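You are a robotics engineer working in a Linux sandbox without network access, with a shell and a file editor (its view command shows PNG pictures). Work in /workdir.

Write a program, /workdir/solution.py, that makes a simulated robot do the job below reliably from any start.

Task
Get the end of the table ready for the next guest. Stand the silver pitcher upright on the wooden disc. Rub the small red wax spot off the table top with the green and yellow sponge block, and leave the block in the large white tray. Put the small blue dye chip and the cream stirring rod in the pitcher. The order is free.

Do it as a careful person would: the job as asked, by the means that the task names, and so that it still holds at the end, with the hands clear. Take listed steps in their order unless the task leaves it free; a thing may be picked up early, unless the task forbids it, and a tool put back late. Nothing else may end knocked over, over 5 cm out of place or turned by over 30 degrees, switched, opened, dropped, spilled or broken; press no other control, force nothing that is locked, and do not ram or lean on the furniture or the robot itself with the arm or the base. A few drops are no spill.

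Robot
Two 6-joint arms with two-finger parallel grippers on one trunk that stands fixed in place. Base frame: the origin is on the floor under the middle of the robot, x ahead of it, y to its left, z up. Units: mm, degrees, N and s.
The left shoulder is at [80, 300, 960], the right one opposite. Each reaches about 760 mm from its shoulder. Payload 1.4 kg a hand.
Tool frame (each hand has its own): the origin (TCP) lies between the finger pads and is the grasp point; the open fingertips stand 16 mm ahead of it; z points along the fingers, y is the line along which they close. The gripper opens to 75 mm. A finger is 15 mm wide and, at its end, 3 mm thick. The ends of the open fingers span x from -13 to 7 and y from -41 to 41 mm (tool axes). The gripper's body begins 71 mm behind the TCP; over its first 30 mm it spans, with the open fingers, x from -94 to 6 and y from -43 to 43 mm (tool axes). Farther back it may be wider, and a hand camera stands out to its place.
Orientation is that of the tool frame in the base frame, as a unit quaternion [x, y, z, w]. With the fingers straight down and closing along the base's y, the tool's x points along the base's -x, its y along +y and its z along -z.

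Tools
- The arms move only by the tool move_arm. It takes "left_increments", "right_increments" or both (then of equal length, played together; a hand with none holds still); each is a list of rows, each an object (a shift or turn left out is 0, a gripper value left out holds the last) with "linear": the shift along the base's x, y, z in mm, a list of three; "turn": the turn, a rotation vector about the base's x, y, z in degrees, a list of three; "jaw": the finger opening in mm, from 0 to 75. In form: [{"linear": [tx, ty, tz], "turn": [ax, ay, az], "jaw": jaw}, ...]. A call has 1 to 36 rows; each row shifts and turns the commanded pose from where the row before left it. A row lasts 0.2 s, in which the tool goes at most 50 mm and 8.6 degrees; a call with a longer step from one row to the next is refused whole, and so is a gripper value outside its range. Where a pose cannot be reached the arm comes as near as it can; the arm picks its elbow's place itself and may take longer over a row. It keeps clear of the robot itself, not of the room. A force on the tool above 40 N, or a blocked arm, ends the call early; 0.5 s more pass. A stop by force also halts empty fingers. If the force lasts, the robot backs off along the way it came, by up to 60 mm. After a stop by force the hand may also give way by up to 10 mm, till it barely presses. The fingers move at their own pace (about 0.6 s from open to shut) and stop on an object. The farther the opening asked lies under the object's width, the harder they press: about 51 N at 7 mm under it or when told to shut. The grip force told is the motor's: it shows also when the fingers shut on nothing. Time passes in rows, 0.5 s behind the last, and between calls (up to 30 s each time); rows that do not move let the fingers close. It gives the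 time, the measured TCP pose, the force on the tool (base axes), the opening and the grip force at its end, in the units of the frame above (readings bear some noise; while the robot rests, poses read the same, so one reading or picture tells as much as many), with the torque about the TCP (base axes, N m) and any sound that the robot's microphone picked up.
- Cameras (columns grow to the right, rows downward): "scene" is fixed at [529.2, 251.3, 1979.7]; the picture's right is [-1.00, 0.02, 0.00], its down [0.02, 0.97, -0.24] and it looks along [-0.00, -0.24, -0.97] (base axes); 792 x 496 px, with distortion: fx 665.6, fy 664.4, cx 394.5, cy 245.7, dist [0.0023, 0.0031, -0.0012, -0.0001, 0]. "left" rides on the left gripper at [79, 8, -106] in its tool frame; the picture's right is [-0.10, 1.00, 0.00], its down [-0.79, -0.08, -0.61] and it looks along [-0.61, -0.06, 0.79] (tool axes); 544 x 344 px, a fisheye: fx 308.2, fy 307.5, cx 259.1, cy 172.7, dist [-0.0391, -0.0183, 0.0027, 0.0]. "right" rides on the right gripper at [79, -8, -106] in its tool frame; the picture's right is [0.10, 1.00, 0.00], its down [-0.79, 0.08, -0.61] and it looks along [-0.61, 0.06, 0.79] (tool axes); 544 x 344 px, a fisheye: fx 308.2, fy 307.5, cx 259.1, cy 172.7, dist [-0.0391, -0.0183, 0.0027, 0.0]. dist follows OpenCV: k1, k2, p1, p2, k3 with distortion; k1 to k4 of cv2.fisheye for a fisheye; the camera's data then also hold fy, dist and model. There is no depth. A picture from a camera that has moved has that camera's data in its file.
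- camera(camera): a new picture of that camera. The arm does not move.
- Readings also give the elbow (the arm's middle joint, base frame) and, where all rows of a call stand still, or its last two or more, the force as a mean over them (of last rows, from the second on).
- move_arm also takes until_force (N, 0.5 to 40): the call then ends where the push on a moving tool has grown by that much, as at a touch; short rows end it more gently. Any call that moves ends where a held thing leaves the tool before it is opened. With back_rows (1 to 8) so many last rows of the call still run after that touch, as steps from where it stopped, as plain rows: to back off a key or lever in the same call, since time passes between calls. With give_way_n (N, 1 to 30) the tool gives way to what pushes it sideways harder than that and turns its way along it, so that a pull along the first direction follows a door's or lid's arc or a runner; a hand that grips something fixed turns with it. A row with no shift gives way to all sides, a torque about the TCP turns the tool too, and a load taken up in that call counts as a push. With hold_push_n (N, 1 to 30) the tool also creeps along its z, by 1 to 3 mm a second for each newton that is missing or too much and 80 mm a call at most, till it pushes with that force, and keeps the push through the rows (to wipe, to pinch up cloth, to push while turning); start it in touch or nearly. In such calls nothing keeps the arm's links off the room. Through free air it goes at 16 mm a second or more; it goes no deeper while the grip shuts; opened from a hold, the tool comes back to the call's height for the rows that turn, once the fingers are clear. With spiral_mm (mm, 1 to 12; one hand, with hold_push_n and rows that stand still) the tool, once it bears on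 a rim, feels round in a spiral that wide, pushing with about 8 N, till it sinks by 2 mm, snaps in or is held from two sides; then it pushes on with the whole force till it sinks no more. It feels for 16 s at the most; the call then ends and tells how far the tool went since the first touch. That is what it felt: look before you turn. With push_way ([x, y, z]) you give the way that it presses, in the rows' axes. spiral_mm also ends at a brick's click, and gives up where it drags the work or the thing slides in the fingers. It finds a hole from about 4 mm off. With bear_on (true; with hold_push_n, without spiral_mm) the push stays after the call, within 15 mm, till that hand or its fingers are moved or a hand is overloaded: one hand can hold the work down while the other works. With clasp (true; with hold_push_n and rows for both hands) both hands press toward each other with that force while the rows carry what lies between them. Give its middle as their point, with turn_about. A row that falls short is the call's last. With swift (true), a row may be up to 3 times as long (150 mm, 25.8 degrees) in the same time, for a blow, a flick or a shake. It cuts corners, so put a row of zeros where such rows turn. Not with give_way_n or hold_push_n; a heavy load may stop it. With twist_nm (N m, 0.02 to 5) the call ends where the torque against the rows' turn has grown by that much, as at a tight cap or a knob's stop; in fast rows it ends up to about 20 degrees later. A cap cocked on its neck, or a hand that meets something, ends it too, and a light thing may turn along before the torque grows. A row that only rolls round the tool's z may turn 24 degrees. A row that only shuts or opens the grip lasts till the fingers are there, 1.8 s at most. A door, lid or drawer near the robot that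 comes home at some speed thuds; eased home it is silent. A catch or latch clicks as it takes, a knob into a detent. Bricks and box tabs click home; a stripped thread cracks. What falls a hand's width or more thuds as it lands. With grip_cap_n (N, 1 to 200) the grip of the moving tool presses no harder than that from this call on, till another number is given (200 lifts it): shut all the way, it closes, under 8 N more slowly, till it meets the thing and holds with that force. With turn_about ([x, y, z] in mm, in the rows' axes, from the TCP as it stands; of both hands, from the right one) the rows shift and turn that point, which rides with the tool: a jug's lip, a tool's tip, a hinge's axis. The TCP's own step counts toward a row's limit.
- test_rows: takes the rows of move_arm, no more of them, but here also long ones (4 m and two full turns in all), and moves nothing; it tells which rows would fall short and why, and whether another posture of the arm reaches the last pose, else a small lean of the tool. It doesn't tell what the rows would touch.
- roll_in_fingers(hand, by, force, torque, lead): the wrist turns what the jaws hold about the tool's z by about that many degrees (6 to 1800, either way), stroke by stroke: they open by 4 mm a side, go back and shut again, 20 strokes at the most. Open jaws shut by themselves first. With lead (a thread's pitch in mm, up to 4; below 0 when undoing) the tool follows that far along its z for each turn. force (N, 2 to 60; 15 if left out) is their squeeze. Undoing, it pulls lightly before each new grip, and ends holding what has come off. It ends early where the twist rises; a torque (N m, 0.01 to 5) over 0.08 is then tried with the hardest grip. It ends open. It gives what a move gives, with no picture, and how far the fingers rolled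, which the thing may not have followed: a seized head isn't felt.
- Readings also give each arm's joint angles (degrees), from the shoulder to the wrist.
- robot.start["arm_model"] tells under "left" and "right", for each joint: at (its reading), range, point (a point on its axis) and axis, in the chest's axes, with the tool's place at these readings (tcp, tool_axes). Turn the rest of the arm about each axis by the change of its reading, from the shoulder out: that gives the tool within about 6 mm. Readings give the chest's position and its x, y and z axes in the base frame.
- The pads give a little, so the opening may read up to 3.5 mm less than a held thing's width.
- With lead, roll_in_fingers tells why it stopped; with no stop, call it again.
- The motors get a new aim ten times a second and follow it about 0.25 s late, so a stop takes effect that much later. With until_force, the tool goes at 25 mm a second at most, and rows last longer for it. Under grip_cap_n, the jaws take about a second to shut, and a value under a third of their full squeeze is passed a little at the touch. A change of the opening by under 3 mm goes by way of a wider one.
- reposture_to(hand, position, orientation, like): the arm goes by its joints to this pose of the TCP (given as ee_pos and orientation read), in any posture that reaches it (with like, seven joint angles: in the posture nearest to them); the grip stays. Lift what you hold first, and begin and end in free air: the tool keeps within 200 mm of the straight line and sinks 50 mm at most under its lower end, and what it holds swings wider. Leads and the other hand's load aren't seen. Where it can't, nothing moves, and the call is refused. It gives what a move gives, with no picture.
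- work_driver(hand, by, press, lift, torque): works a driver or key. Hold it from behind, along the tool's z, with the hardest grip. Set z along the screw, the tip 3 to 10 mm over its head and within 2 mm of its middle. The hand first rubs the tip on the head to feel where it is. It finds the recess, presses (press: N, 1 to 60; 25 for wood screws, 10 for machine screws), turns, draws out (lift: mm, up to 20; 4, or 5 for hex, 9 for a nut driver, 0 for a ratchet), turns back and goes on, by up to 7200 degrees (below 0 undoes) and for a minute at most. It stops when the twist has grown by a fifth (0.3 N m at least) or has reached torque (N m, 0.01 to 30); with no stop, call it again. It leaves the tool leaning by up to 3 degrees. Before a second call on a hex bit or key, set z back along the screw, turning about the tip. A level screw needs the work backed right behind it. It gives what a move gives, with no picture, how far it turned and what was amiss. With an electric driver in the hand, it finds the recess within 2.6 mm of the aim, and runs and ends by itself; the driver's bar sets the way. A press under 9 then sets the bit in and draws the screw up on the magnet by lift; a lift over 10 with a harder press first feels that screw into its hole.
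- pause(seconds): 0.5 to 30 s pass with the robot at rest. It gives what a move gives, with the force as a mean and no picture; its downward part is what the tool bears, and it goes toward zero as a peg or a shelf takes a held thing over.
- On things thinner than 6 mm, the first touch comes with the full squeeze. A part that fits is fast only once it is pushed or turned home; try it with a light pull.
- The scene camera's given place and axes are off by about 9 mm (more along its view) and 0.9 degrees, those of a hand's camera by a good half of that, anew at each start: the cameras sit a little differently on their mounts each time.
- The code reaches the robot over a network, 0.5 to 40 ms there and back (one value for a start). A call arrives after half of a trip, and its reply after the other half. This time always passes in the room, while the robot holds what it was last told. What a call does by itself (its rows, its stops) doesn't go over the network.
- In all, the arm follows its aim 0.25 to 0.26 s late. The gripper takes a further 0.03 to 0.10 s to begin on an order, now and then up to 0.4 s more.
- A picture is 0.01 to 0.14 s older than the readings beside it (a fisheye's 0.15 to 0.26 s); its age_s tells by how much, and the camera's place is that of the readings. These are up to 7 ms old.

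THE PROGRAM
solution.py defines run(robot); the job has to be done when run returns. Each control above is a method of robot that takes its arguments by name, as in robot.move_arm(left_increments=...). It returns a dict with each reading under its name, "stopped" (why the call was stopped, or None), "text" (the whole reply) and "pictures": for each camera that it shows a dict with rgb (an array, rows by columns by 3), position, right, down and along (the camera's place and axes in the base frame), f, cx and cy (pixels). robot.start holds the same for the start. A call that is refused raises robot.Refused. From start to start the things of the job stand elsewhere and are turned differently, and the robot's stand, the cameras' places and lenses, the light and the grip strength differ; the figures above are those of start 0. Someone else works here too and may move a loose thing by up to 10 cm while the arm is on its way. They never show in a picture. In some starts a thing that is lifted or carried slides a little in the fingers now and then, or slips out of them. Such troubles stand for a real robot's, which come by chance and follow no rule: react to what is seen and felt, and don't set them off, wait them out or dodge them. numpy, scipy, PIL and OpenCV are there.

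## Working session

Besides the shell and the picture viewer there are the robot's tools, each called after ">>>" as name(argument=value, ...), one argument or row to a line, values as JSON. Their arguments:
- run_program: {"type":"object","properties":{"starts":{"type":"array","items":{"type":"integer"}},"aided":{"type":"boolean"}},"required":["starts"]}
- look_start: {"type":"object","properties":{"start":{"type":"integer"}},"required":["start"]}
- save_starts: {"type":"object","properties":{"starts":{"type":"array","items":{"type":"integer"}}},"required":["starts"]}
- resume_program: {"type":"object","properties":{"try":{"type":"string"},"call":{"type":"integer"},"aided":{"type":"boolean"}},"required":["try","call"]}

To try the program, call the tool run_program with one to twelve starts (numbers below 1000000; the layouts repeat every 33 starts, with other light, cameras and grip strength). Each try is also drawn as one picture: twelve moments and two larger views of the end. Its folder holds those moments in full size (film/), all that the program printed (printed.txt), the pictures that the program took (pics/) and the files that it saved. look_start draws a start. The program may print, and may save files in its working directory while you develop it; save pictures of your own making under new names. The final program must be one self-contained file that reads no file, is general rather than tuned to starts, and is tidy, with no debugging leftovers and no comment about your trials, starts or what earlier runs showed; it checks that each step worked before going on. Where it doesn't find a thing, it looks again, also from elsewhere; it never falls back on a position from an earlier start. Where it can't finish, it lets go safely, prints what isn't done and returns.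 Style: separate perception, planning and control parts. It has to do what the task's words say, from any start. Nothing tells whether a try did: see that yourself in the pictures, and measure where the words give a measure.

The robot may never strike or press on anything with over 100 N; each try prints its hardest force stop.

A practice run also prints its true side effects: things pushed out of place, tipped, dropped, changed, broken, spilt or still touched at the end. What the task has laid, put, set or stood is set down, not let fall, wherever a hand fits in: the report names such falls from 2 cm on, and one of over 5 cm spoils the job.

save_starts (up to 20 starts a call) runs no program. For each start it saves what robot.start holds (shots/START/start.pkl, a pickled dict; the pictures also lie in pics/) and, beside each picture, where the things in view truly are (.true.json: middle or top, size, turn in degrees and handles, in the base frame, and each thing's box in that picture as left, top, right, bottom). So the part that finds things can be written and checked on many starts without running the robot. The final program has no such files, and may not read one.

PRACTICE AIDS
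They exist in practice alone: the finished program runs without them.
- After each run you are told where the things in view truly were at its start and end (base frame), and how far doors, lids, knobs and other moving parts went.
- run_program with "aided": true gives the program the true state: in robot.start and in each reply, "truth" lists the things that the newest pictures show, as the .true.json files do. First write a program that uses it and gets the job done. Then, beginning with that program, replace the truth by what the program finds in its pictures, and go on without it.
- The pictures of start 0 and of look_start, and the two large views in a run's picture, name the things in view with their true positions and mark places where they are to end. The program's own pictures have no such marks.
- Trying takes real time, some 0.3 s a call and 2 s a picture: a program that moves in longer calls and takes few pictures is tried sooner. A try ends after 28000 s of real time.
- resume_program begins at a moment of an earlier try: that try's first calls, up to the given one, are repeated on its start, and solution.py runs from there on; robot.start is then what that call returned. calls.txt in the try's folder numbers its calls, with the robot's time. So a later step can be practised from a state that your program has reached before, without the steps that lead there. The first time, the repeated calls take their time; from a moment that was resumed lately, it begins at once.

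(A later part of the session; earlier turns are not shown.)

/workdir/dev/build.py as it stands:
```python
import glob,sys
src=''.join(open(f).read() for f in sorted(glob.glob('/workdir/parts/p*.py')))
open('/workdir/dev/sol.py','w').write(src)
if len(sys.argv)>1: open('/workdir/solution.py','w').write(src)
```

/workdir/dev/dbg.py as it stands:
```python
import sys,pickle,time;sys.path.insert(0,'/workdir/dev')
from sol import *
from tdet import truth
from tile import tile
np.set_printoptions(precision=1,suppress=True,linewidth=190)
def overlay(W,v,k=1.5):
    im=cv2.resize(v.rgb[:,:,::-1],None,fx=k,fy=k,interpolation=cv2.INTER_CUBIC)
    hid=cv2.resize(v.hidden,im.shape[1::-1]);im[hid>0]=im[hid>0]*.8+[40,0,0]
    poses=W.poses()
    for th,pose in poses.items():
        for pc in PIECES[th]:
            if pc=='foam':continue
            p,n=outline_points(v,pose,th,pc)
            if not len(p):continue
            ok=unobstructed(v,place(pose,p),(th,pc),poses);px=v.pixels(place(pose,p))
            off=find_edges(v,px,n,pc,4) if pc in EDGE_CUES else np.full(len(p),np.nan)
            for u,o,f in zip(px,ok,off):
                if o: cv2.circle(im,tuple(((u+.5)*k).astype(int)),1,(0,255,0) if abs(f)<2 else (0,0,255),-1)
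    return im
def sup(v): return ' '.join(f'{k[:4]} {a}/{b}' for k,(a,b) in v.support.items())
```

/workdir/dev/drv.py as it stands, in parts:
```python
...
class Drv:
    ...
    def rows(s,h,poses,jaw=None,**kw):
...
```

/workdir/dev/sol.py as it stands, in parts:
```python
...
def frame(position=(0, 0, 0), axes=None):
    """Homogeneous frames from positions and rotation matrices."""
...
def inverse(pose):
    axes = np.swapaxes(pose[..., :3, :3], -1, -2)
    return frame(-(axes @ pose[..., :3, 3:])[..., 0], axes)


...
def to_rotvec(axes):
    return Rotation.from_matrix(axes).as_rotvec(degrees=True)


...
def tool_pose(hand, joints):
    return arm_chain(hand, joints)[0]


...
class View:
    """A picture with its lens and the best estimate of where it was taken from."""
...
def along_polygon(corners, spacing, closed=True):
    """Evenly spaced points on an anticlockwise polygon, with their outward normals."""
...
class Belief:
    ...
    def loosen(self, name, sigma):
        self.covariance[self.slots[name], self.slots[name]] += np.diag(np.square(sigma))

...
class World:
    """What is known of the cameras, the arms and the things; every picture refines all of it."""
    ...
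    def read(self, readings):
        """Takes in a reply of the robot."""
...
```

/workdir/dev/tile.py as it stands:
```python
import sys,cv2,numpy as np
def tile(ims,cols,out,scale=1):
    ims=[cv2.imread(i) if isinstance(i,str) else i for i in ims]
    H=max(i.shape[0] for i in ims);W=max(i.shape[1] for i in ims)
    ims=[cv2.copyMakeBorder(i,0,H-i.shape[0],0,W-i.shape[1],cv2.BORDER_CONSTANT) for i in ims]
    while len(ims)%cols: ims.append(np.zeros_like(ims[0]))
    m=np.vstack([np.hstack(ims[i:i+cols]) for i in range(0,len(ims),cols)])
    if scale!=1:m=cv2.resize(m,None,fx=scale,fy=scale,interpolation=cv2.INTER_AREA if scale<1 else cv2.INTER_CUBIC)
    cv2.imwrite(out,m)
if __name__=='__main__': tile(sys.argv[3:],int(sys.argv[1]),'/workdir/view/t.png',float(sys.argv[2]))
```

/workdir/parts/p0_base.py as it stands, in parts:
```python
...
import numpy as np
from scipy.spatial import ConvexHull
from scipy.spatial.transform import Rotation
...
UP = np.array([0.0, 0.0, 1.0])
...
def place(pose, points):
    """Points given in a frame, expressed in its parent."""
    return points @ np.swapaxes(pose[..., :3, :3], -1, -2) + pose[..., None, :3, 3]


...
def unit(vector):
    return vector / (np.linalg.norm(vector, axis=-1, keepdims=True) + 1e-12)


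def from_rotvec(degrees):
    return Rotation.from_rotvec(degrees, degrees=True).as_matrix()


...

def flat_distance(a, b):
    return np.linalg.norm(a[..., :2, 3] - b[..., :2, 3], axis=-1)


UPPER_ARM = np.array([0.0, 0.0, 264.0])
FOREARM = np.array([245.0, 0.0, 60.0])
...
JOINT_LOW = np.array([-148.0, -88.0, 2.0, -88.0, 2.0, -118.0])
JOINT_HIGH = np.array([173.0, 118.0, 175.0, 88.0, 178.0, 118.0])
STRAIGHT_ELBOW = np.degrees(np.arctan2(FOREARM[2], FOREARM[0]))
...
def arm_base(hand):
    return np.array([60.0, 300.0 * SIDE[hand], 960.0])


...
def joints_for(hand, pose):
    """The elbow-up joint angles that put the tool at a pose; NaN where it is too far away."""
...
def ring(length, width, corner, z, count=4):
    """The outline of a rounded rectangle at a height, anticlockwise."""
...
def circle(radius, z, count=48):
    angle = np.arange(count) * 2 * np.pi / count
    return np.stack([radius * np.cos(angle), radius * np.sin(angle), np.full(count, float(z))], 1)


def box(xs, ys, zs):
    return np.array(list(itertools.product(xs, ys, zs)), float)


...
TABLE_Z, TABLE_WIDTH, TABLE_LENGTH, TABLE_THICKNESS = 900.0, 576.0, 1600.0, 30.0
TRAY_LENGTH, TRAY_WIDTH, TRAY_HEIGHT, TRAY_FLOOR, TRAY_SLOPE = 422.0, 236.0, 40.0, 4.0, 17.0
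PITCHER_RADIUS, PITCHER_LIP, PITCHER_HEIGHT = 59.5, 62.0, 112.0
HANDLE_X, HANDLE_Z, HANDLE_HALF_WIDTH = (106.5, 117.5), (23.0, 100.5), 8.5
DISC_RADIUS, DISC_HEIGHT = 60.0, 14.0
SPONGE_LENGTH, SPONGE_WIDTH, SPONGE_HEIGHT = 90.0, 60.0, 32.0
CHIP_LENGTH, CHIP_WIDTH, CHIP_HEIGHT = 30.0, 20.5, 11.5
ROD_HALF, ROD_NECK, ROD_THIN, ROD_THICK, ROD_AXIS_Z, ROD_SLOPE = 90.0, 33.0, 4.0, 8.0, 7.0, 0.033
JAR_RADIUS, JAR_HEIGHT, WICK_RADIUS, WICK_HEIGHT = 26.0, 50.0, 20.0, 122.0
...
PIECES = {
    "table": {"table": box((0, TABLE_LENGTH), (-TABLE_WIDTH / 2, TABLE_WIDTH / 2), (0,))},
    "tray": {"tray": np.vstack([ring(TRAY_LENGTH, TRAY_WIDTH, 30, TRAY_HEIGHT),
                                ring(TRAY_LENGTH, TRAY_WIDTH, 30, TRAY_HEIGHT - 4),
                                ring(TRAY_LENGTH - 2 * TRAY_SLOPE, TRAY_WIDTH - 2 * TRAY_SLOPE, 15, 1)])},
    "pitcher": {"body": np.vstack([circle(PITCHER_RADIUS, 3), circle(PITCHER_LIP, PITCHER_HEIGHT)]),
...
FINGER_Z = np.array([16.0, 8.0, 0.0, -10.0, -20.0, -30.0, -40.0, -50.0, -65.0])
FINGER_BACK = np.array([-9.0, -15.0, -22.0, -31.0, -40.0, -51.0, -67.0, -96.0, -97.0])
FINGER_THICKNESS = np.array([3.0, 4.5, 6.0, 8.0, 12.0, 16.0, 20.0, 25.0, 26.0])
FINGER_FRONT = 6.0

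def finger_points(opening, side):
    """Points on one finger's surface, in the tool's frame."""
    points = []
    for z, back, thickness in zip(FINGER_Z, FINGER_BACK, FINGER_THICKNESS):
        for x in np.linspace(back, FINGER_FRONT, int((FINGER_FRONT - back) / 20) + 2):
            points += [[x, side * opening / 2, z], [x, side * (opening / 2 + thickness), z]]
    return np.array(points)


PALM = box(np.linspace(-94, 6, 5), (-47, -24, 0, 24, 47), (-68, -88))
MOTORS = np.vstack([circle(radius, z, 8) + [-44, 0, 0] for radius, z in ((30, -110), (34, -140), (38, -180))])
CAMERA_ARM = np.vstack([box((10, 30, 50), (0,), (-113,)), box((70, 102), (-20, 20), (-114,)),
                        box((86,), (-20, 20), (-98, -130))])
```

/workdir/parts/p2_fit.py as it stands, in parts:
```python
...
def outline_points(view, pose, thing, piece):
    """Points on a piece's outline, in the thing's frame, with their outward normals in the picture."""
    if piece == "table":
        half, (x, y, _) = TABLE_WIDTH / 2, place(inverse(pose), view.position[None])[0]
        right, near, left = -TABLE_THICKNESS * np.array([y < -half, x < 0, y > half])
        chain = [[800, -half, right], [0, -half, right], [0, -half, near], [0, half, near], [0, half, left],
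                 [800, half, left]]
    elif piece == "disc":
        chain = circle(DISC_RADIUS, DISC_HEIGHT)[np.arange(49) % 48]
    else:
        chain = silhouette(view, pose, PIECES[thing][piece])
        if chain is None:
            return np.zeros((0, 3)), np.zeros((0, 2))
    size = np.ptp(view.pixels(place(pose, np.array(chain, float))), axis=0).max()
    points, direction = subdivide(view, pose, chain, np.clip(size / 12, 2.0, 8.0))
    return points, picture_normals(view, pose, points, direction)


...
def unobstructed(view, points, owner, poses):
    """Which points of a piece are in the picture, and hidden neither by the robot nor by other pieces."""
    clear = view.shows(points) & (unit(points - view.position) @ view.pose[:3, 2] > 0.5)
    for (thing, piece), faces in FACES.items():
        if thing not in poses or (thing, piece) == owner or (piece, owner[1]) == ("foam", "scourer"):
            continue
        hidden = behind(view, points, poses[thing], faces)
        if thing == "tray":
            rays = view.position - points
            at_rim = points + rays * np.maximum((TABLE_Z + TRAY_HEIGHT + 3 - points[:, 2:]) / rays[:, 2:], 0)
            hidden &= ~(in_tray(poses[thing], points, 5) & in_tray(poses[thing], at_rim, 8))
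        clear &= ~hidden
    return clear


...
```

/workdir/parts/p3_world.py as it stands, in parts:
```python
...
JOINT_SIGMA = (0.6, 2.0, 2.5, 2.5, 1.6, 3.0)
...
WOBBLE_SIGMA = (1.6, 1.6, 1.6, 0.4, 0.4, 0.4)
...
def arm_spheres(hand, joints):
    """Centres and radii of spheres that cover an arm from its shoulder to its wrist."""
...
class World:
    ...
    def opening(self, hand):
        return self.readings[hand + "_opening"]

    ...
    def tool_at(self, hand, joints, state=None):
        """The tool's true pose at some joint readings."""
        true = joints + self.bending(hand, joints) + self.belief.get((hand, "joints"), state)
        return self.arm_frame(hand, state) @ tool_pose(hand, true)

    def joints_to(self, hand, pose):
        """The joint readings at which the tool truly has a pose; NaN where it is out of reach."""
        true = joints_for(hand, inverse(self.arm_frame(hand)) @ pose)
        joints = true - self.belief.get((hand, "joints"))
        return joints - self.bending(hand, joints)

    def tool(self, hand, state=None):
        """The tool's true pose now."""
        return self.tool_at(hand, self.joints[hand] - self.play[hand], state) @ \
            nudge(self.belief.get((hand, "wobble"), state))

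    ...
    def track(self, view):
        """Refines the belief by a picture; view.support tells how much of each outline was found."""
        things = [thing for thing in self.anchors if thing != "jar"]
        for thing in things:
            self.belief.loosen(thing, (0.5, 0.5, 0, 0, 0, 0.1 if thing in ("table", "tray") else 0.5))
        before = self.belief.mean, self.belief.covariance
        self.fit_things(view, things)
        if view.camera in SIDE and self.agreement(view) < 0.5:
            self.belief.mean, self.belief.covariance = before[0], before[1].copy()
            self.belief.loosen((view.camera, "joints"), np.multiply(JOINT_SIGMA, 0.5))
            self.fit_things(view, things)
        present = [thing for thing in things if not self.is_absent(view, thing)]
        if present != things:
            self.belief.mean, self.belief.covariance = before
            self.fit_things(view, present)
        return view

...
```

View /workdir/view/t.png

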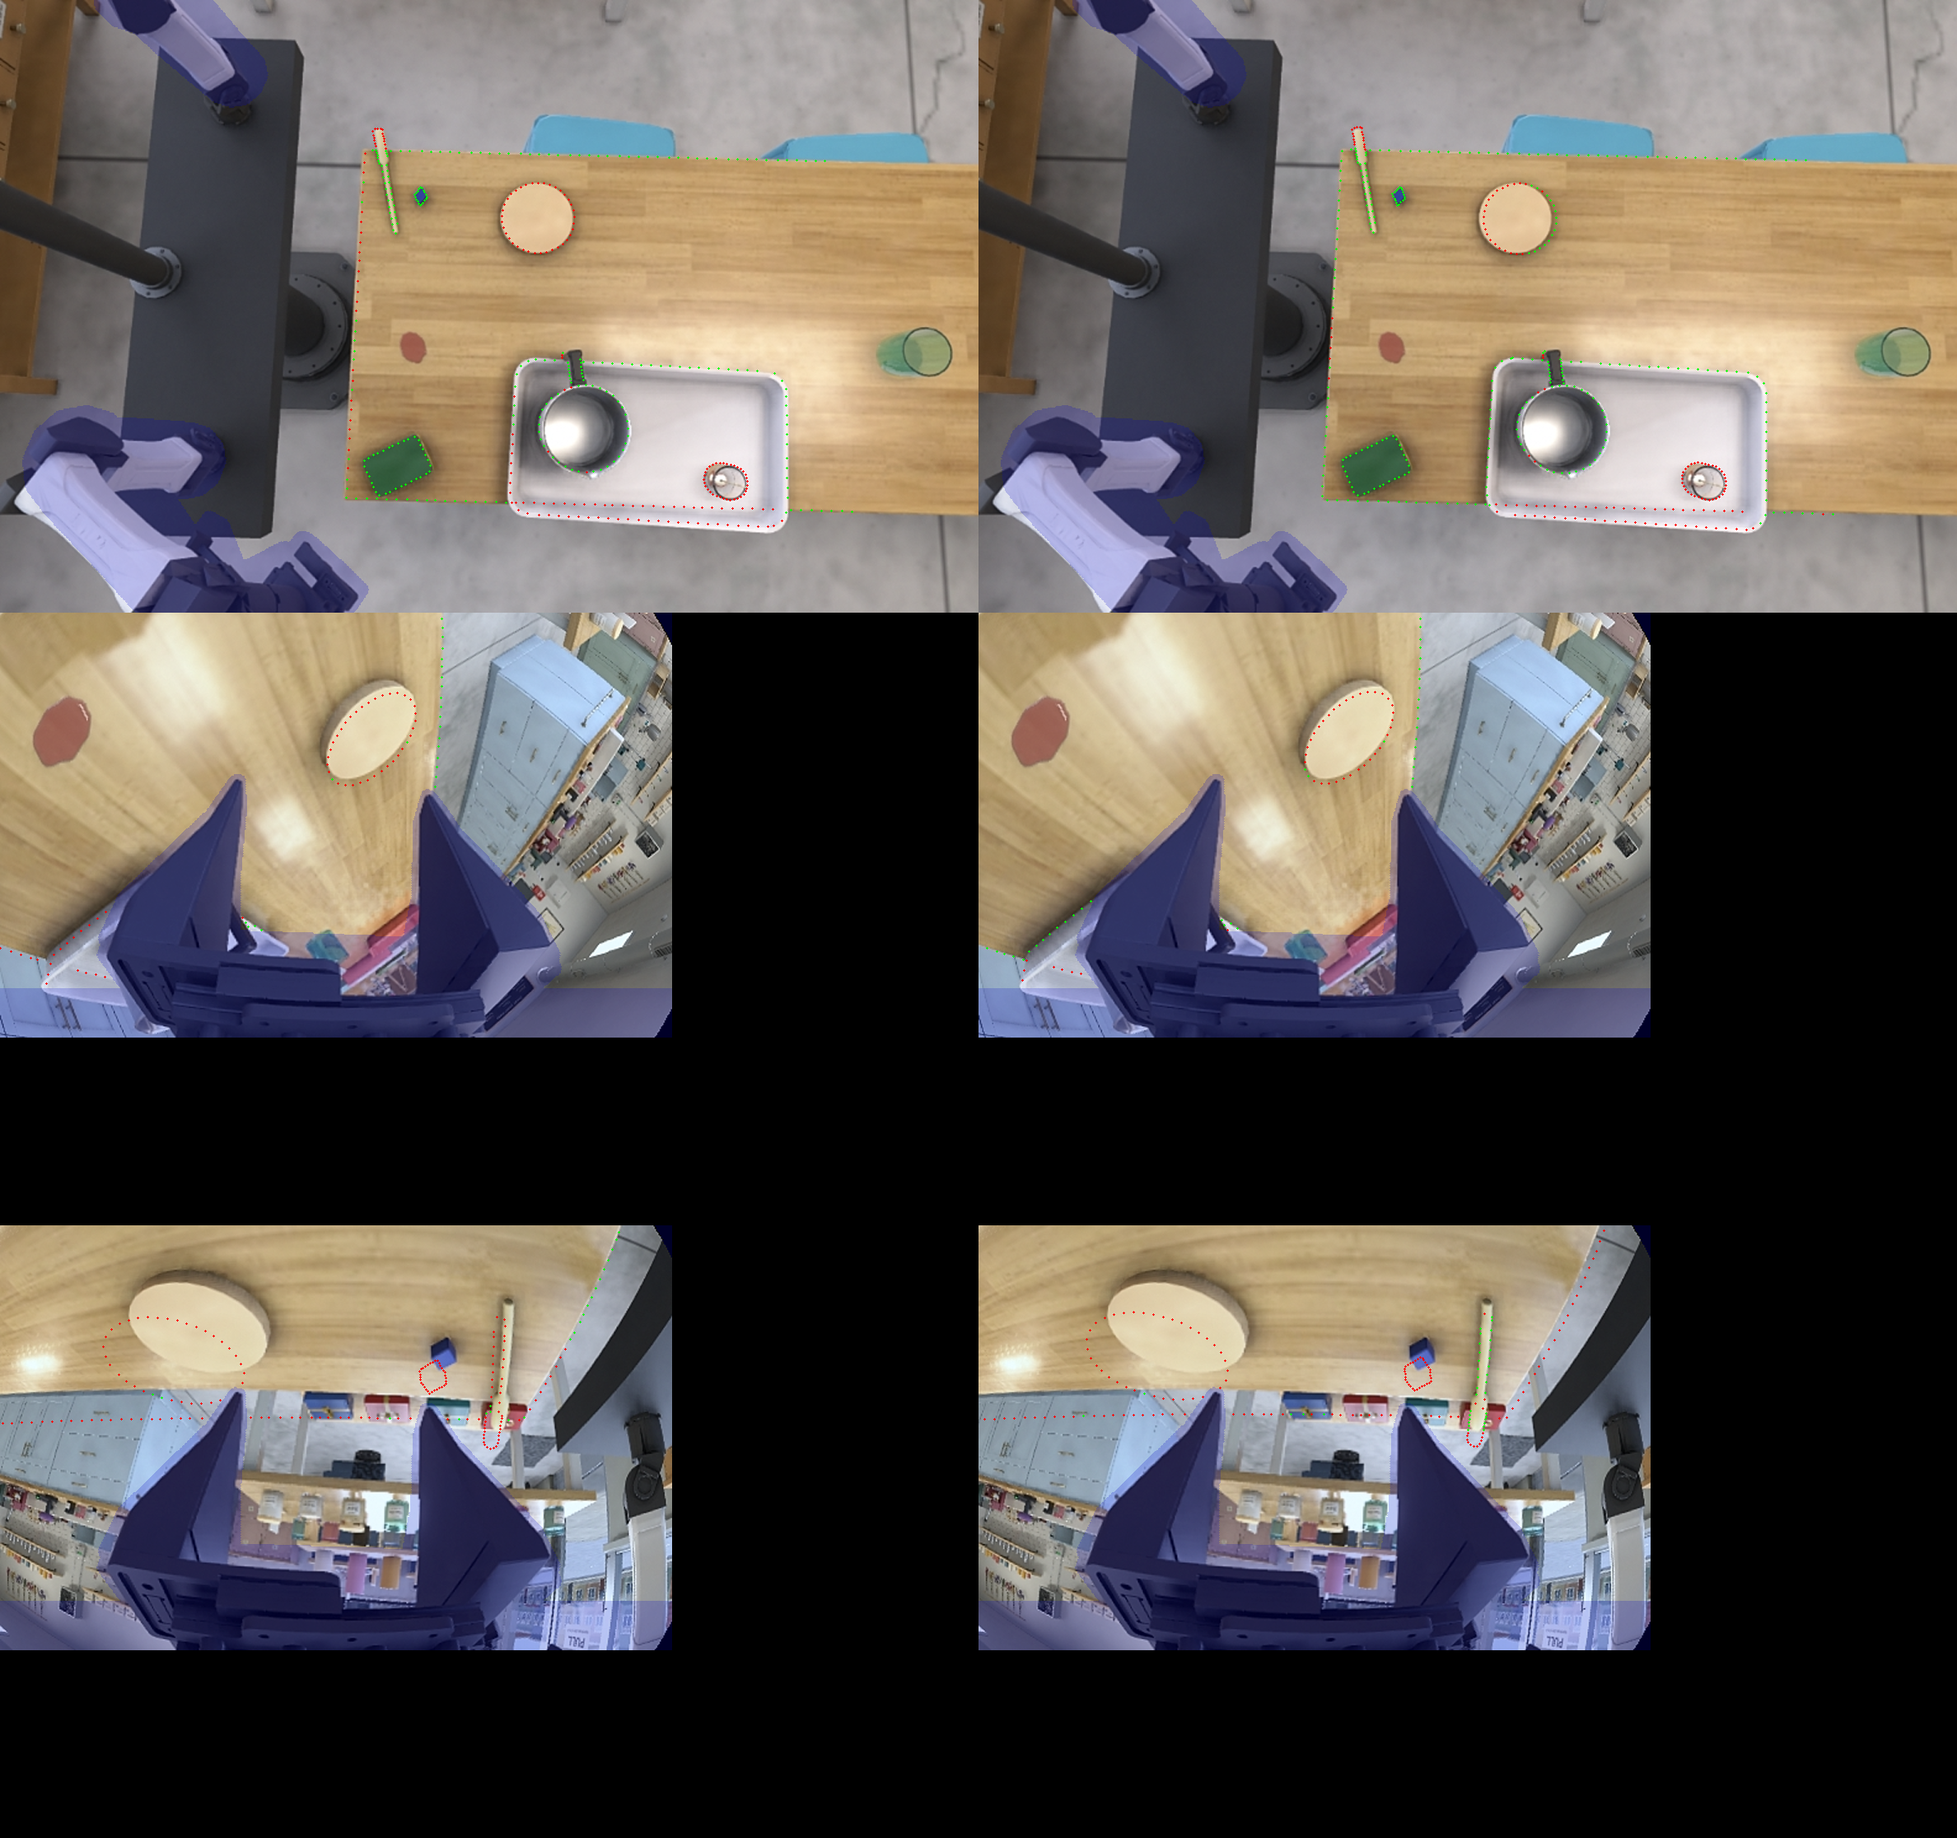

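```bash
cd /workdir; python3 - <<'E'
s=open('parts/p2_fit.py').read()
s=s.replace("[np.arange(49) % 48]","[-np.arange(49) % 48]")
s=s.replace('''        if thing == "tray":
''','''        if thing == "tray" and owner[0] != "table":
''')
open('parts/p2_fit.py','w').write(s)
E
python3 dev/build.py; cat > /tmp/a.py <<'E'
import sys;sys.path.insert(0,'/workdir/dev')
from dbg import *
D=pickle.load(open('runs/007_start9/log.pkl','rb'));W=World(D['start'])
for i,e in enumerate(D['log'][1:15]):
    W.read(e['read']);h=e['cam'];d=inverse(W.told[h]@W.mounts[h])@View(e['pic']).given
    c=inverse(frame(*e['cmd'][h]))@W.told[h];k=inverse(tool_pose(h,W.joints[h]))@W.told[h]
    print(i+1,e['read']['clock'],W.joints[h],d[:3,3],to_rotvec(d[:3,:3]),'lag',c[:3,3],to_rotvec(c[:3,:3]),e['pic']['age_s'],k[:3,3])
E
python3 /tmp/a.py
for r in 007_start18 007_start9 007_start12 007_start5; do python3 dev/t_track.py $r > /tmp/$r.txt & [ $r = 007_start9 ] && wait; done; wait; for r in 007_start18 007_start9 007_start12 007_start5; do echo $r; grep innov /tmp/$r.txt | awk '{printf "%s%s ", $2,$3}'; echo; grep -o 'innov \[.*\]' /tmp/$r.txt | tr -d '[]' | awk '{printf "%d ", $2+.5}'; echo; tail -3 /tmp/$r.txt; done
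```

```text
1 9.2 [43.6 10.1 88.3 28.5 86.4 73.2] [-0.5 -0.1 -0.6] [-0.  -0.2 -0.1] lag [-0.9  2.6 -3.4] [-0.4 -0.2 -0.1] 0.191 [-0.   0.3 -0.1]
2 11.2 [ 20.6   5.9 109.5  27.6  51.    9.9] [-0.1  0.  -0.3] [ 0.  -0.1  0. ] lag [ 0.5 -1.3  2.6] [0.3 0.2 0.5] 0.191 [ 0.2 -0.3  0. ]
3 12.8 [39.9 43.9 28.3 82.8 83.7 13.3] [ 0.1 -0.  -0.2] [ 0.  -0.1 -0. ] lag [-0.4  0.6 -3.4] [-0.5 -0.2 -0.3] 0.199 [-0.   0.1  0.2]
4 14.2 [33.2 10.1 88.9 49.8 75.6 18.8] [-0.1  0.1 -0.2] [ 0.1  0.  -0.1] lag [-0.3 -1.5  3.7] [ 0.5  0.1 -0.3] 0.187 [ 0.2 -0.3 -0.2]
5 18.1 [ 61.7  11.1  90.4  33.1 123.2 -69.8] [0.  0.9 0.3] [-0.1  0.1 -0. ] lag [ 2.  -0.5 -1.9] [-0.  -0.3  0.7] 0.179 [-0.2  0.5 -0. ]
6 23.6 [ 50.   15.4  64.2  79.6 108.1 110.1] [-0.8 -0.1 -0.4] [-0.1 -0.1 -0.2] lag [ 0.8 -0.6  0.9] [-0.5  0.  -0.7] 0.183 [-0.1  0.3 -0.1]
7 26.7 [21.1 -9.4 93.6 61.  57.7  9.7] [-0.1 -0.2 -0.4] [-0.  0.  0.] lag [-0.2 -0.5  1.1] [0.5 0.5 0.6] 0.183 [ 0.1  0.3 -0.1]
8 28.5 [29.3 15.1 78.4 51.6 78.9 56.2] [ 0.  -0.  -0.6] [ 0.  -0.2 -0.1] lag [ 0.5 -2.2 -1.9] [-0.2  0.3 -0. ] 0.195 [-0.1 -0.   0.2]
9 30.2 [ 56.    2.5 118.    7.4  99.6  66. ] [-0.2  0.  -0.6] [-0.  -0.1 -0.1] lag [ 1.3 -1.5  2.1] [ 0.2  0.4 -0.3] 0.17 [ 0.2 -0.   0.1]
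10 31.6 [ 48.   34.   49.7  66.7 100.3  62.4] [-0.2 -0.  -0.1] [ 0.1 -0.  -0.2] lag [ 1.   0.6 -4.1] [-0.7 -0.2  0.5] 0.191 [ 0.4 -0.  -0.6]
11 35.2 [ 53.5  39.4  53.4  60.4 106.8 -50.6] [0.4 1.  0.1] [-0.1  0.  -0. ] lag [ 0.8 -3.3 -6.4] [ 0.3 -0.4  0.5] 0.182 [ 0.2 -0.2  0.1]
12 36.7 [ 48.9  -1.  106.7  30.9 100.9 -30.1] [ 0.5  0.1 -0.4] [-0.1  0.  -0. ] lag [-1.1  0.5  2.2] [-0.2  0.4 -0.4] 0.181 [-0.4 -0.1 -0. ]
13 38.3 [ 34.9  51.5  24.3  82.5  71.7 -40.8] [ 0.2  0.1 -0. ] [0.  0.1 0.1] lag [4.6 2.6 6.3] [-0.7  1.3  0.7] 0.202 [-0.2  0.3  0.4]
14 40.9 [  2.3 -24.4 114.9  65.3  57.9 -85.2] [0.2 0.1 0.2] [-0.1  0.   0. ] lag [-1.2 -0.9  0.8] [-0.4  0.5  0.1] 0.18 [0.1 0.2 0. ]
007_start18
s0.87 r0.69 r0.71 r0.74 r0.86 r0.82 r0.90 r0.80 r0.76 r0.87 r0.77 r0.74 r0.89 r0.65 r0.64 l0.76 l0.63 l0.59 l0.60 l0.74 l0.80 l0.74 l0.64 l0.66 l0.60 l0.82 l0.78 l0.66 l0.67 
23 3 6 7 3 1 4 2 2 2 4 4 1 6 10 11 3 2 5 4 1 3 3 3 1 2 2 2 
{'pitcher': [-0.0, 4.0], 'disc': [-1.0, 5.0], 'sponge': [2.0, 0.0], 'tray': [4.0, 3.0], 'chip': [2.0, -0.0], 'rod': [0.0, -1.0], 'table': [21.0, 19.0], 'jar': [2.0, 3.0]}
[ 0.4 -0.1 -0.8  0.2  2.1  1.8] [ 1.1 -0.8  0.3  0.2 -0.2 -0.1] [-0.7  4.   9.5  0.2 -0.1 -0.1]
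[ 0.4 -1.2  0.3 -1.8  1.1  0.3] [-1.6  1.   0.1 -0.   0.1  0.1] [-2.4  0.6 -1.6  0.8 -0.4 -0.3]
007_start9
s0.87 r0.93 r0.90 r0.86 r0.77 r1.00 r0.88 r0.86 r0.96 r0.72 r0.88 r0.87 r0.84 r0.87 r0.39 l0.90 l0.89 l0.84 l0.92 l0.80 l0.82 l0.86 l0.87 l0.84 l0.88 l0.87 l0.83 l0.88 l0.79 
35 6 6 7 5 2 1 1 5 2 3 1 22 20 10 3 1 2 1 1 1 1 2 3 3 5 1 2 
{'pitcher': [5.0, 2.0], 'disc': [4.0, 1.0], 'sponge': [7.0, -0.0], 'tray': [5.0, 4.0], 'chip': [4.0, -2.0], 'rod': [3.0, -0.0], 'table': [5.0, 26.0]}
[-0.5  0.  -1.   0.3 -0.8  2.1] [ 0.4 -0.3  0.2 -0.  -0.1  0.1] [-1.6 -2.7 -4.5  0.4 -0.   0.1]
[ 0.6 -3.9  1.7 -3.7  2.4  2.2] [-1.5  1.5  0.5  0.1 -0.1  0.1] [-7.1 -0.7 -8.8 -0.4  0.4  0.4]
007_start12
s0.87 r0.66 r0.93 r0.81 r0.76 r0.88 r0.75 r0.90 r0.96 r0.90 r0.85 r0.93 r0.62 r0.77 r0.93 l0.87 l0.89 l0.89 l0.92 l0.83 l0.88 l0.90 l0.82 l0.94 l0.90 l0.87 l0.85 l0.92 l0.84 
32 7 1 4 3 1 4 2 1 2 1 3 1 3 16 5 2 1 1 1 1 0 2 2 1 1 2 2 
{'pitcher': [1.0, -1.0], 'disc': [3.0, -1.0], 'sponge': [0.0, -1.0], 'tray': [-1.0, -0.0], 'chip': [3.0, -1.0], 'rod': [3.0, 1.0], 'table': [1.0, 28.0]}
[-0.3 -0.1 -0.7 -0.9 -0.8  5. ] [-1.1  2.1  0.5 -0.  -0.1  0.1] [ 4.9 -2.   5.8 -0.3  0.  -0.3]
[ 0.1 -0.6 -0.1 -1.4  0.5 -1.2] [-1.2 -1.1  0.6  0.1 -0.1  0. ] [-1.8 -2.3  2.9  0.3 -0.2 -0.2]
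007_start5
s0.87 r0.80 r0.76 r0.86 r0.78 r0.80 r0.91 r0.73 r0.91 r0.79 r0.80 r0.69 r0.71 r0.91 r0.93 l0.86 l0.88 l0.90 l0.84 l0.94 l0.87 l0.89 l0.92 l0.88 l0.86 l0.87 l0.88 l0.87 l0.87 
20 4 6 7 7 3 1 4 7 3 3 3 1 1 17 6 7 5 1 3 3 2 2 6 1 2 3 2 
{'pitcher': [4.0, 11.0], 'disc': [-1.0, 12.0], 'sponge': [8.0, 8.0], 'tray': [2.0, 17.0], 'chip': [2.0, 7.0], 'rod': [-1.0, 7.0], 'table': [3.0, 34.0]}
[-0.1 -0.4 -0.3  1.6  1.8 -1.1] [ 5.1  0.4 -0.3 -0.  -0.   0. ] [-7.9 -1.  -8.6 -0.4 -0.2  0.2]
[ 0.8 -1.2  0.8 -5.2 -0.6  2.6] [-5.4 -0.9  1.8 -0.4 -0.3  0.2] [ 1.2  3.5 -2.2 -0.1 -0.2 -0.1]
```

```bash
cd /workdir; python3 - <<'E'
s=open('parts/p3_world.py').read()
s=s.replace('''self.belief.loosen((view.camera, "joints"), np.multiply(JOINT_SIGMA, 0.5))''','''self.belief.loosen((view.camera, "wobble"), np.multiply(WOBBLE_SIGMA, 4))''')
open('parts/p3_world.py','w').write(s)
s=open('parts/p0_base.py').read()
a=s.index('def finger_points');
s=s[:a]+'''def finger_points(opening, side):
    """Points on one finger's surface, in the tool's frame."""
    return (FINGER + [0, opening / 2, 0]) * [1, side, 1]


def finger_section(z):
    back, thickness = (np.interp(-z, -FINGER_Z, values) for values in (FINGER_BACK, FINGER_THICKNESS))
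    return box(np.linspace(back, FINGER_FRONT, int((FINGER_FRONT - back) / (6 if z > -25 else 11)) + 2),
               (0, thickness), (z,))


FINGER = np.vstack([finger_section(z) for z in (16, 11, 6, 0, -6, -12, -19, -26, -34, -42, -50, -60)])
PALM = np.vstack([box(np.linspace(-94, 6, 9), np.linspace(-43, 43, 8), (-71,)),
                  box(np.linspace(-94, 6, 7), (-43, 43), (-86, -100)), box((-94, 6), (-22, 0, 22), (-86, -100))])
MOTORS = np.vstack([circle(radius, z, 10) + [-44, 0, 0] for radius, z in ((30, -115), (34, -140), (38, -180))])
CAMERA_ARM = np.vstack([box((10, 25, 40, 55), (-8, 8), (-106,)), box((70, 102), (-20, 0, 20), (-114,)),
                        box((86,), (-20, 0, 20), (-98, -130))])
'''
s=s.replace("from scipy.spatial import ConvexHull","from scipy.sparse.csgraph import dijkstra\nfrom scipy.spatial import ConvexHull")
s=s.replace('''def flat_distance(a, b):''','''def gap_between(a, b):
    """How far apart two frames are: (mm, degrees)."""
    trace = np.einsum("...ij,...ij", a[..., :3, :3], b[..., :3, :3])
    return (np.linalg.norm(a[..., :3, 3] - b[..., :3, 3], axis=-1),
            np.degrees(np.arccos(np.clip((trace - 1) / 2, -1, 1))))


def between(a, b, shares):
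    """Frames on the straight way from one frame to another."""
    shares = np.asarray(shares, float)[:, None]
    return frame(a[:3, 3] + shares * (b - a)[:3, 3],
                 from_rotvec(shares * to_rotvec(b[:3, :3] @ a[:3, :3].T)) @ a[:3, :3])


def tilt_of(pose):
    return np.degrees(np.arccos(np.clip(pose[..., 2, 2], -1, 1)))


def flat_distance(a, b):''')
open('parts/p0_base.py','w').write(s)
E
cat > parts/p4_space.py <<'E'


# ======================================================================================
# Planning: free space, and ways through it
# ======================================================================================

FAR = 45.0


def box_distance(points, middle, half, corner=0.0):
    """The signed distance from a box with rounded corners, in two or three dimensions."""
    beyond = np.abs(points - middle) - (np.asarray(half) - corner)
    return np.linalg.norm(np.maximum(beyond, 0), axis=-1) + np.minimum(beyond.max(-1), 0) - corner


def segment_distance(points, start, end):
    along, offset = np.subtract(end, start), points - start
    return np.linalg.norm(offset - np.clip(offset @ along / (along @ along), 0, 1)[..., None] * along, axis=-1)


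def distance_to(thing, points):
    """The signed distance of points, given in a thing's frame, from its surface."""
    if thing == "table":
        return box_distance(points, (TABLE_LENGTH / 2, 0, -200), (TABLE_LENGTH / 2, TABLE_WIDTH / 2, 200))
    if thing == "stand":
        return box_distance(points, (0, 0, 450), (135, 480, 450))
    if thing == "sponge":
        return box_distance(points, (0, 0, SPONGE_HEIGHT / 2), np.array([SPONGE_LENGTH, SPONGE_WIDTH, SPONGE_HEIGHT]) / 2)
    if thing == "chip":
        return box_distance(points, (0, 0, 0), (CHIP_LENGTH / 2, CHIP_WIDTH / 2, CHIP_HEIGHT), 6)
    if thing == "rod":
        tip, neck, end = rod_axis([-ROD_HALF + ROD_THIN, ROD_NECK + ROD_THICK, ROD_HALF - ROD_THICK])
        return np.minimum(segment_distance(points, tip, neck) - ROD_THIN, segment_distance(points, neck, end) - ROD_THICK)
    if thing == "tray":
        section = np.stack([box_distance(points[..., :2], 0, (TRAY_LENGTH / 2, TRAY_WIDTH / 2), 30), points[..., 2]], -1)
        foot = (-TRAY_SLOPE - 2, 0)
        return np.minimum(segment_distance(section, (-4, TRAY_HEIGHT - 4), foot),
                          segment_distance(section, foot, (-TRAY_WIDTH, 0))) - TRAY_FLOOR
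    section = np.stack([np.hypot(points[..., 0], points[..., 1]), points[..., 2]], -1)
    if thing == "disc":
        return box_distance(section, 0, (DISC_RADIUS, DISC_HEIGHT))
    if thing == "jar":
        return np.minimum(box_distance(section, 0, (JAR_RADIUS + 5, JAR_HEIGHT)),
                          box_distance(section, 0, (WICK_RADIUS + 8, WICK_HEIGHT)))
    foot, (inner, outer), (low, high) = (PITCHER_RADIUS - 1.5, 1.5), HANDLE_X, HANDLE_Z
    return np.minimum.reduce([
        segment_distance(section, foot, (PITCHER_LIP - 1.5, PITCHER_HEIGHT - 1.5)) - 1.5,
        segment_distance(section, foot, (0, 1.5)) - 1.5,
        segment_distance(points, (-PITCHER_LIP, 0, PITCHER_HEIGHT - 12), (-PITCHER_LIP - 5, 0, PITCHER_HEIGHT - 4)) - 4,
        box_distance(points, ((inner + outer) / 2, 0, (low + high) / 2),
                     ((outer - inner) / 2, HANDLE_HALF_WIDTH, (high - low) / 2)),
        box_distance(points, ((PITCHER_LIP + outer) / 2, 0, high - 6), ((outer - PITCHER_LIP) / 2, HANDLE_HALF_WIDTH, 6)),
        box_distance(points, (PITCHER_LIP + 5, 0, high - 16), (6, HANDLE_HALF_WIDTH + 2, 17))])


def rod_axis(xs):
    return np.array([[x, 0, ROD_AXIS_Z + ROD_SLOPE * x] for x in xs])


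def padded(points, radius):
    """Spheres as rows of x, y, z and radius."""
    return np.column_stack([points, np.broadcast_to(radius, len(points))])


ROD_STATIONS = np.linspace(-ROD_HALF + ROD_THIN, ROD_HALF - ROD_THICK, 36)

# Spheres that stand for each thing while it is carried, and how far each thing extends from its origin.
BODIES = {
    "sponge": padded(box(np.linspace(-1, 1, 9), np.linspace(-1, 1, 7), (0, 1, 2))
                     * [SPONGE_LENGTH / 2, SPONGE_WIDTH / 2, SPONGE_HEIGHT / 2], 0),
    "chip": padded(PIECES["chip"]["chip"], 0),
    "rod": padded(rod_axis(ROD_STATIONS), np.where(ROD_STATIONS > ROD_NECK, ROD_THICK, ROD_THIN)),
    "pitcher": padded(np.vstack([circle(r, z, 32) for r, z in ((20, 0), (40, 0), (PITCHER_RADIUS, 0), (60, 18),
                                                               (60.5, 36), (61, 70), (PITCHER_LIP, PITCHER_HEIGHT))]
                                + [box(HANDLE_X, (-HANDLE_HALF_WIDTH, HANDLE_HALF_WIDTH), np.linspace(*HANDLE_Z, 7))]), 0),
    "tray": padded(np.vstack([padded(along_polygon(ring(TRAY_LENGTH - inset, TRAY_WIDTH - inset, 30, 0), 10)[0], z)
                              for inset, z in ((2 * TRAY_SLOPE, 2), (TRAY_SLOPE, 20), (0, TRAY_HEIGHT - 4))]), 0),
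}
EXTENT = {"table": np.inf, "stand": np.inf, "tray": 245, "pitcher": 160, "disc": 62, "jar": 130, "sponge": 64,
          "chip": 20, "rod": 92}


def hand_spheres(opening):
    """The hand as spheres in the tool's frame, padded more where its shape and place are less sure."""
    fingers = np.vstack([finger_points(opening, side) for side in (1, -1)])
    return np.vstack([padded(fingers, np.interp(fingers[:, 2], (-60, 6), (3, 0))), padded(PALM, 5),
                      padded(MOTORS, 7), padded(CAMERA_ARM, 6)])


class Space:
    """The room for one arm among some things, with the other arm standing still."""

    def __init__(self, world, hand, poses=None, without=()):
        self.world, self.hand = world, hand
        poses = world.poses() if poses is None else poses
        self.poses = {thing: pose for thing, pose in poses.items() if thing not in without}
        self.poses["stand"] = np.eye(4)

    def gaps(self, points, radii):
        """For each set of spheres, its least distance from the things."""
        gaps = np.full(points.shape[:-1], FAR)
        radii = np.broadcast_to(radii, gaps.shape)
        for thing, pose in self.poses.items():
            if np.isfinite(EXTENT[thing]):
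                near = np.square(points - pose[:3, 3]).sum(-1) < np.square(EXTENT[thing] + FAR + radii)
            else:
                near = points[..., 2] < TABLE_Z + FAR + radii
            distance = distance_to(thing, (points[near] - pose[:3, 3]) @ pose[:3, :3]) - radii[near]
            gaps[near] = np.minimum(gaps[near], distance)
        return gaps.min(-1)

    def body_gaps(self, poses, spheres):
        """The clearance of some spheres that ride in each of some frames."""
        flat = poses.reshape(-1, 4, 4)
        gaps = [self.gaps(place(flat[i:i + 400], spheres[:, :3]), spheres[:, 3]) for i in range(0, len(flat), 400)]
        return np.concatenate(gaps + [[]]).reshape(poses.shape[:-2])

    def arm_gaps(self, joints, spheres):
        """The clearance of the arm, and of spheres that ride with its tool, at some joint readings."""
        joints = np.nan_to_num(joints)
        return np.minimum(self.body_gaps(self.world.tool_at(self.hand, joints), spheres),
                          self.gaps(*arm_spheres(self.hand, joints)) - 5)

    def solve(self, tools):
        """Joint readings for tool poses, and their leeway to the arm's limits (below 0: out of reach)."""
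        joints = self.world.joints_to(self.hand, tools)
        return joints, leeway(joints)

    def line(self, start, end, spacing=10.0):
        """Joint readings along a straight move of the tool."""
        shift, angle = gap_between(start, end)
        return self.solve(between(start, end, np.linspace(0, 1, int(max(shift, 4 * angle) / spacing) + 2)))[0]

    def route(self, start, goal, spheres, upright=None):
        """Joint readings to pass on a free way between two postures, or None.

        upright is the frame, in the tool's, of a load that has to stay nearly upright."""
        nodes = np.vstack([start, goal, self.detours(start, goal, upright is None)])
        gaps = self.arm_gaps(nodes, spheres)
        for margin in (35, 20, 10):
            kept = nodes[(gaps >= margin) | (np.arange(len(nodes)) < 2)]
            lengths = self.travel(kept[:, None], kept[None]) + 20
            free = set()
            for _ in range(60):
                before, path = dijkstra(lengths, indices=1, return_predecessors=True)[1], [0]
                if before[0] < 0:
                    break
                while path[-1] != 1:
                    path.append(before[path[-1]])
                for leg in (leg for leg in zip(path, path[1:]) if leg not in free):
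                    if not self.is_free(kept[list(leg)], spheres, upright, margin, nodes[:2], gaps[:2]):
                        lengths[leg] = lengths[leg[::-1]] = np.inf
                        break
                    free.add(leg)
                else:
                    return kept[path]
        return None

    def travel(self, a, b):
        """A measure of the way between two postures, in mm."""
        return gap_between(tool_pose(self.hand, a), tool_pose(self.hand, b))[0] + 1.5 * np.abs(a - b).max(-1)

    def detours(self, start, goal, may_lean, count=260):
        """Postures above, and nearer than, those between two postures."""
        random = self.world.random
        shares = np.clip(random.uniform(-0.4, 1.4, (count, 1)), 0, 1)
        tools = tool_pose(self.hand, start + shares * (goal - start))
        outward = unit((tools[:, :3, 3] - arm_base(self.hand)) * [1, 1, 0])
        tools[:, :3, 3] += random.uniform(10, 210, (count, 1)) * UP - random.exponential(45, (count, 1)) * outward
        lean = random.uniform(0, 35 if may_lean else 6, (count, 1))
        tools[:, :3, :3] = from_rotvec(np.cross(outward, UP) * lean) @ tools[:, :3, :3]
        joints = joints_for(self.hand, tools)
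        return joints[leeway(joints) > 2][:70]

    def is_free(self, leg, spheres, upright, margin, ends, end_gaps):
        """Whether a straight move of the joints keeps a margin, which may narrow toward the route's ends."""
        joints = np.linspace(*leg, int(self.travel(*leg) / 14) + 3)
        tools = tool_pose(self.hand, joints)
        if upright is not None and tilt_of(tools @ upright).max() > 8 + tilt_of(tool_pose(self.hand, ends) @ upright).max():
            return False
        apart = gap_between(tools[:, None], tool_pose(self.hand, ends))[0]
        needed = np.minimum(margin, (np.minimum(end_gaps, margin) - 2 + 0.25 * apart).min(1))
        return bool((self.arm_gaps(joints, spheres) >= needed).all())


def leeway(joints):
    """How far joint readings are from the arm's limits, in degrees or in steps of 2 mm of reach."""
    bend = np.radians(np.maximum(joints[..., 2] - STRAIGHT_ELBOW, 0))
    reach = (np.linalg.norm(UPPER_ARM) + np.linalg.norm(FOREARM)) * (1 - np.cos(bend / 2))
    limits = np.minimum(joints - JOINT_LOW, JOINT_HIGH - joints).min(-1)
    return np.nan_to_num(np.minimum(limits, reach / 2), nan=-99)
E
cat > parts/p6_arms.py <<'E'


# ======================================================================================
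# Control: moving the arms and taking pictures
# ======================================================================================

class Trouble(Exception):
    """A step did not go as planned."""


# The longest row, in mm and degrees, at each pace.
QUICK, STEADY, GENTLE = (32.0, 7.0), (16.0, 4.0), (6.0, 2.0)
MOST_ROWS = 36


class Arms:
    """Sends the robot's commands and keeps the world's estimate up to date with the replies."""

    def __init__(self, robot, world):
        self.robot, self.world = robot, world

    def send(self, hand, rows, **options):
        """Plays rows; tells why they were stopped, if they were."""
        for first in range(0, len(rows), MOST_ROWS):
            try:
                reply = self.robot.move_arm(**{hand + "_increments": rows[first:first + MOST_ROWS]}, **options)
            except self.robot.Refused as refusal:
                raise Trouble(f"a move was refused: {refusal}")
            self.world.read(reply)
            if reply["stopped"]:
                return reply["stopped"]
        return None

    def rows_through(self, hand, joints, pace, jaw=None):
        """Rows that lead from the arm's posture through some others, easing in and out."""
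        joints = np.vstack([self.world.joints[hand], joints])
        if np.isnan(joints).any():
            raise Trouble("a pose is out of the arm's reach")
        dense = np.vstack([np.linspace(a, b, int(np.abs(b - a).max() * 3) + 2)[1:] for a, b in zip(joints, joints[1:])])
        poses = tool_pose(hand, np.vstack([joints[:1], dense]))
        shift, angle = gap_between(poses[:-1], poses[1:])
        spent = np.append(0, np.cumsum(np.maximum(shift / pace[0], angle / pace[1]) + 1e-9))
        count = int(spent[-1] + 2.0)
        steps = np.minimum(np.minimum(np.arange(1, count + 1), np.arange(count, 0, -1)) / 2, 1)
        marks = np.append(0, np.cumsum(steps)) * spent[-1] / steps.sum()
        postures = np.stack([np.interp(marks, spent, column) for column in np.vstack([joints[:1], dense]).T], 1)
        return self.rows_between(tool_pose(hand, postures), jaw)

    @staticmethod
    def rows_between(poses, jaw=None):
        grip = {} if jaw is None else {"jaw": float(jaw)}
        return [{"linear": (b - a)[:3, 3].tolist(), "turn": to_rotvec(b[:3, :3] @ a[:3, :3].T).tolist(), **grip}
                for a, b in zip(poses, poses[1:])]

    def follow(self, hand, joints, pace, jaw=None):
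        """Moves through postures and comes to rest."""
        stopped = self.send(hand, self.rows_through(hand, joints, pace, jaw) + [{}, {}])
        if stopped:
            raise Trouble(f"the {hand} arm was stopped: {stopped}")

    def line_to(self, hand, target):
        """The postures on a straight move of the tool."""
        return Space(self.world, hand).line(self.world.tool(hand), target)[1:] + self.offset(hand)

    def offset(self, hand):
        """What the present readings hold beyond the arm's lasting errors: its play and its wobble."""
        return np.nan_to_num(self.world.joints[hand] - self.world.joints_to(hand, self.world.tool(hand)))

    def move(self, hand, target, pace=STEADY, within=None, jaw=None):
        """Moves the tool in a straight line, and then corrects its place till it is within so many mm."""
        self.follow(hand, self.line_to(hand, target), pace, jaw)
        for _ in range(3 if within else 0):
            shift, angle = gap_between(self.world.tool(hand), target)
            if shift < within and angle < 1.5:
                break
            self.follow(hand, self.line_to(hand, target), GENTLE)

    def set_jaws(self, hand, opening, force=200):
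        """Opens or shuts the fingers, and tells the opening that they came to."""
        self.send(hand, [{"jaw": float(opening)}] + [{}] * 4, grip_cap_n=force)
        return self.world.opening(hand)

    def view(self, camera):
        """A new picture, placed by the present estimate."""
        return self.world.view(camera, self.robot.camera(camera=camera)["pictures"][camera])

    def look(self, camera):
        """A new picture that has refined the estimate."""
        return self.world.track(self.view(camera))
E
python3 dev/build.py; python3 -c "
import sys;sys.path.insert(0,'dev');import sol;print(len(sol.hand_spheres(40)))"
```

```text
514
```

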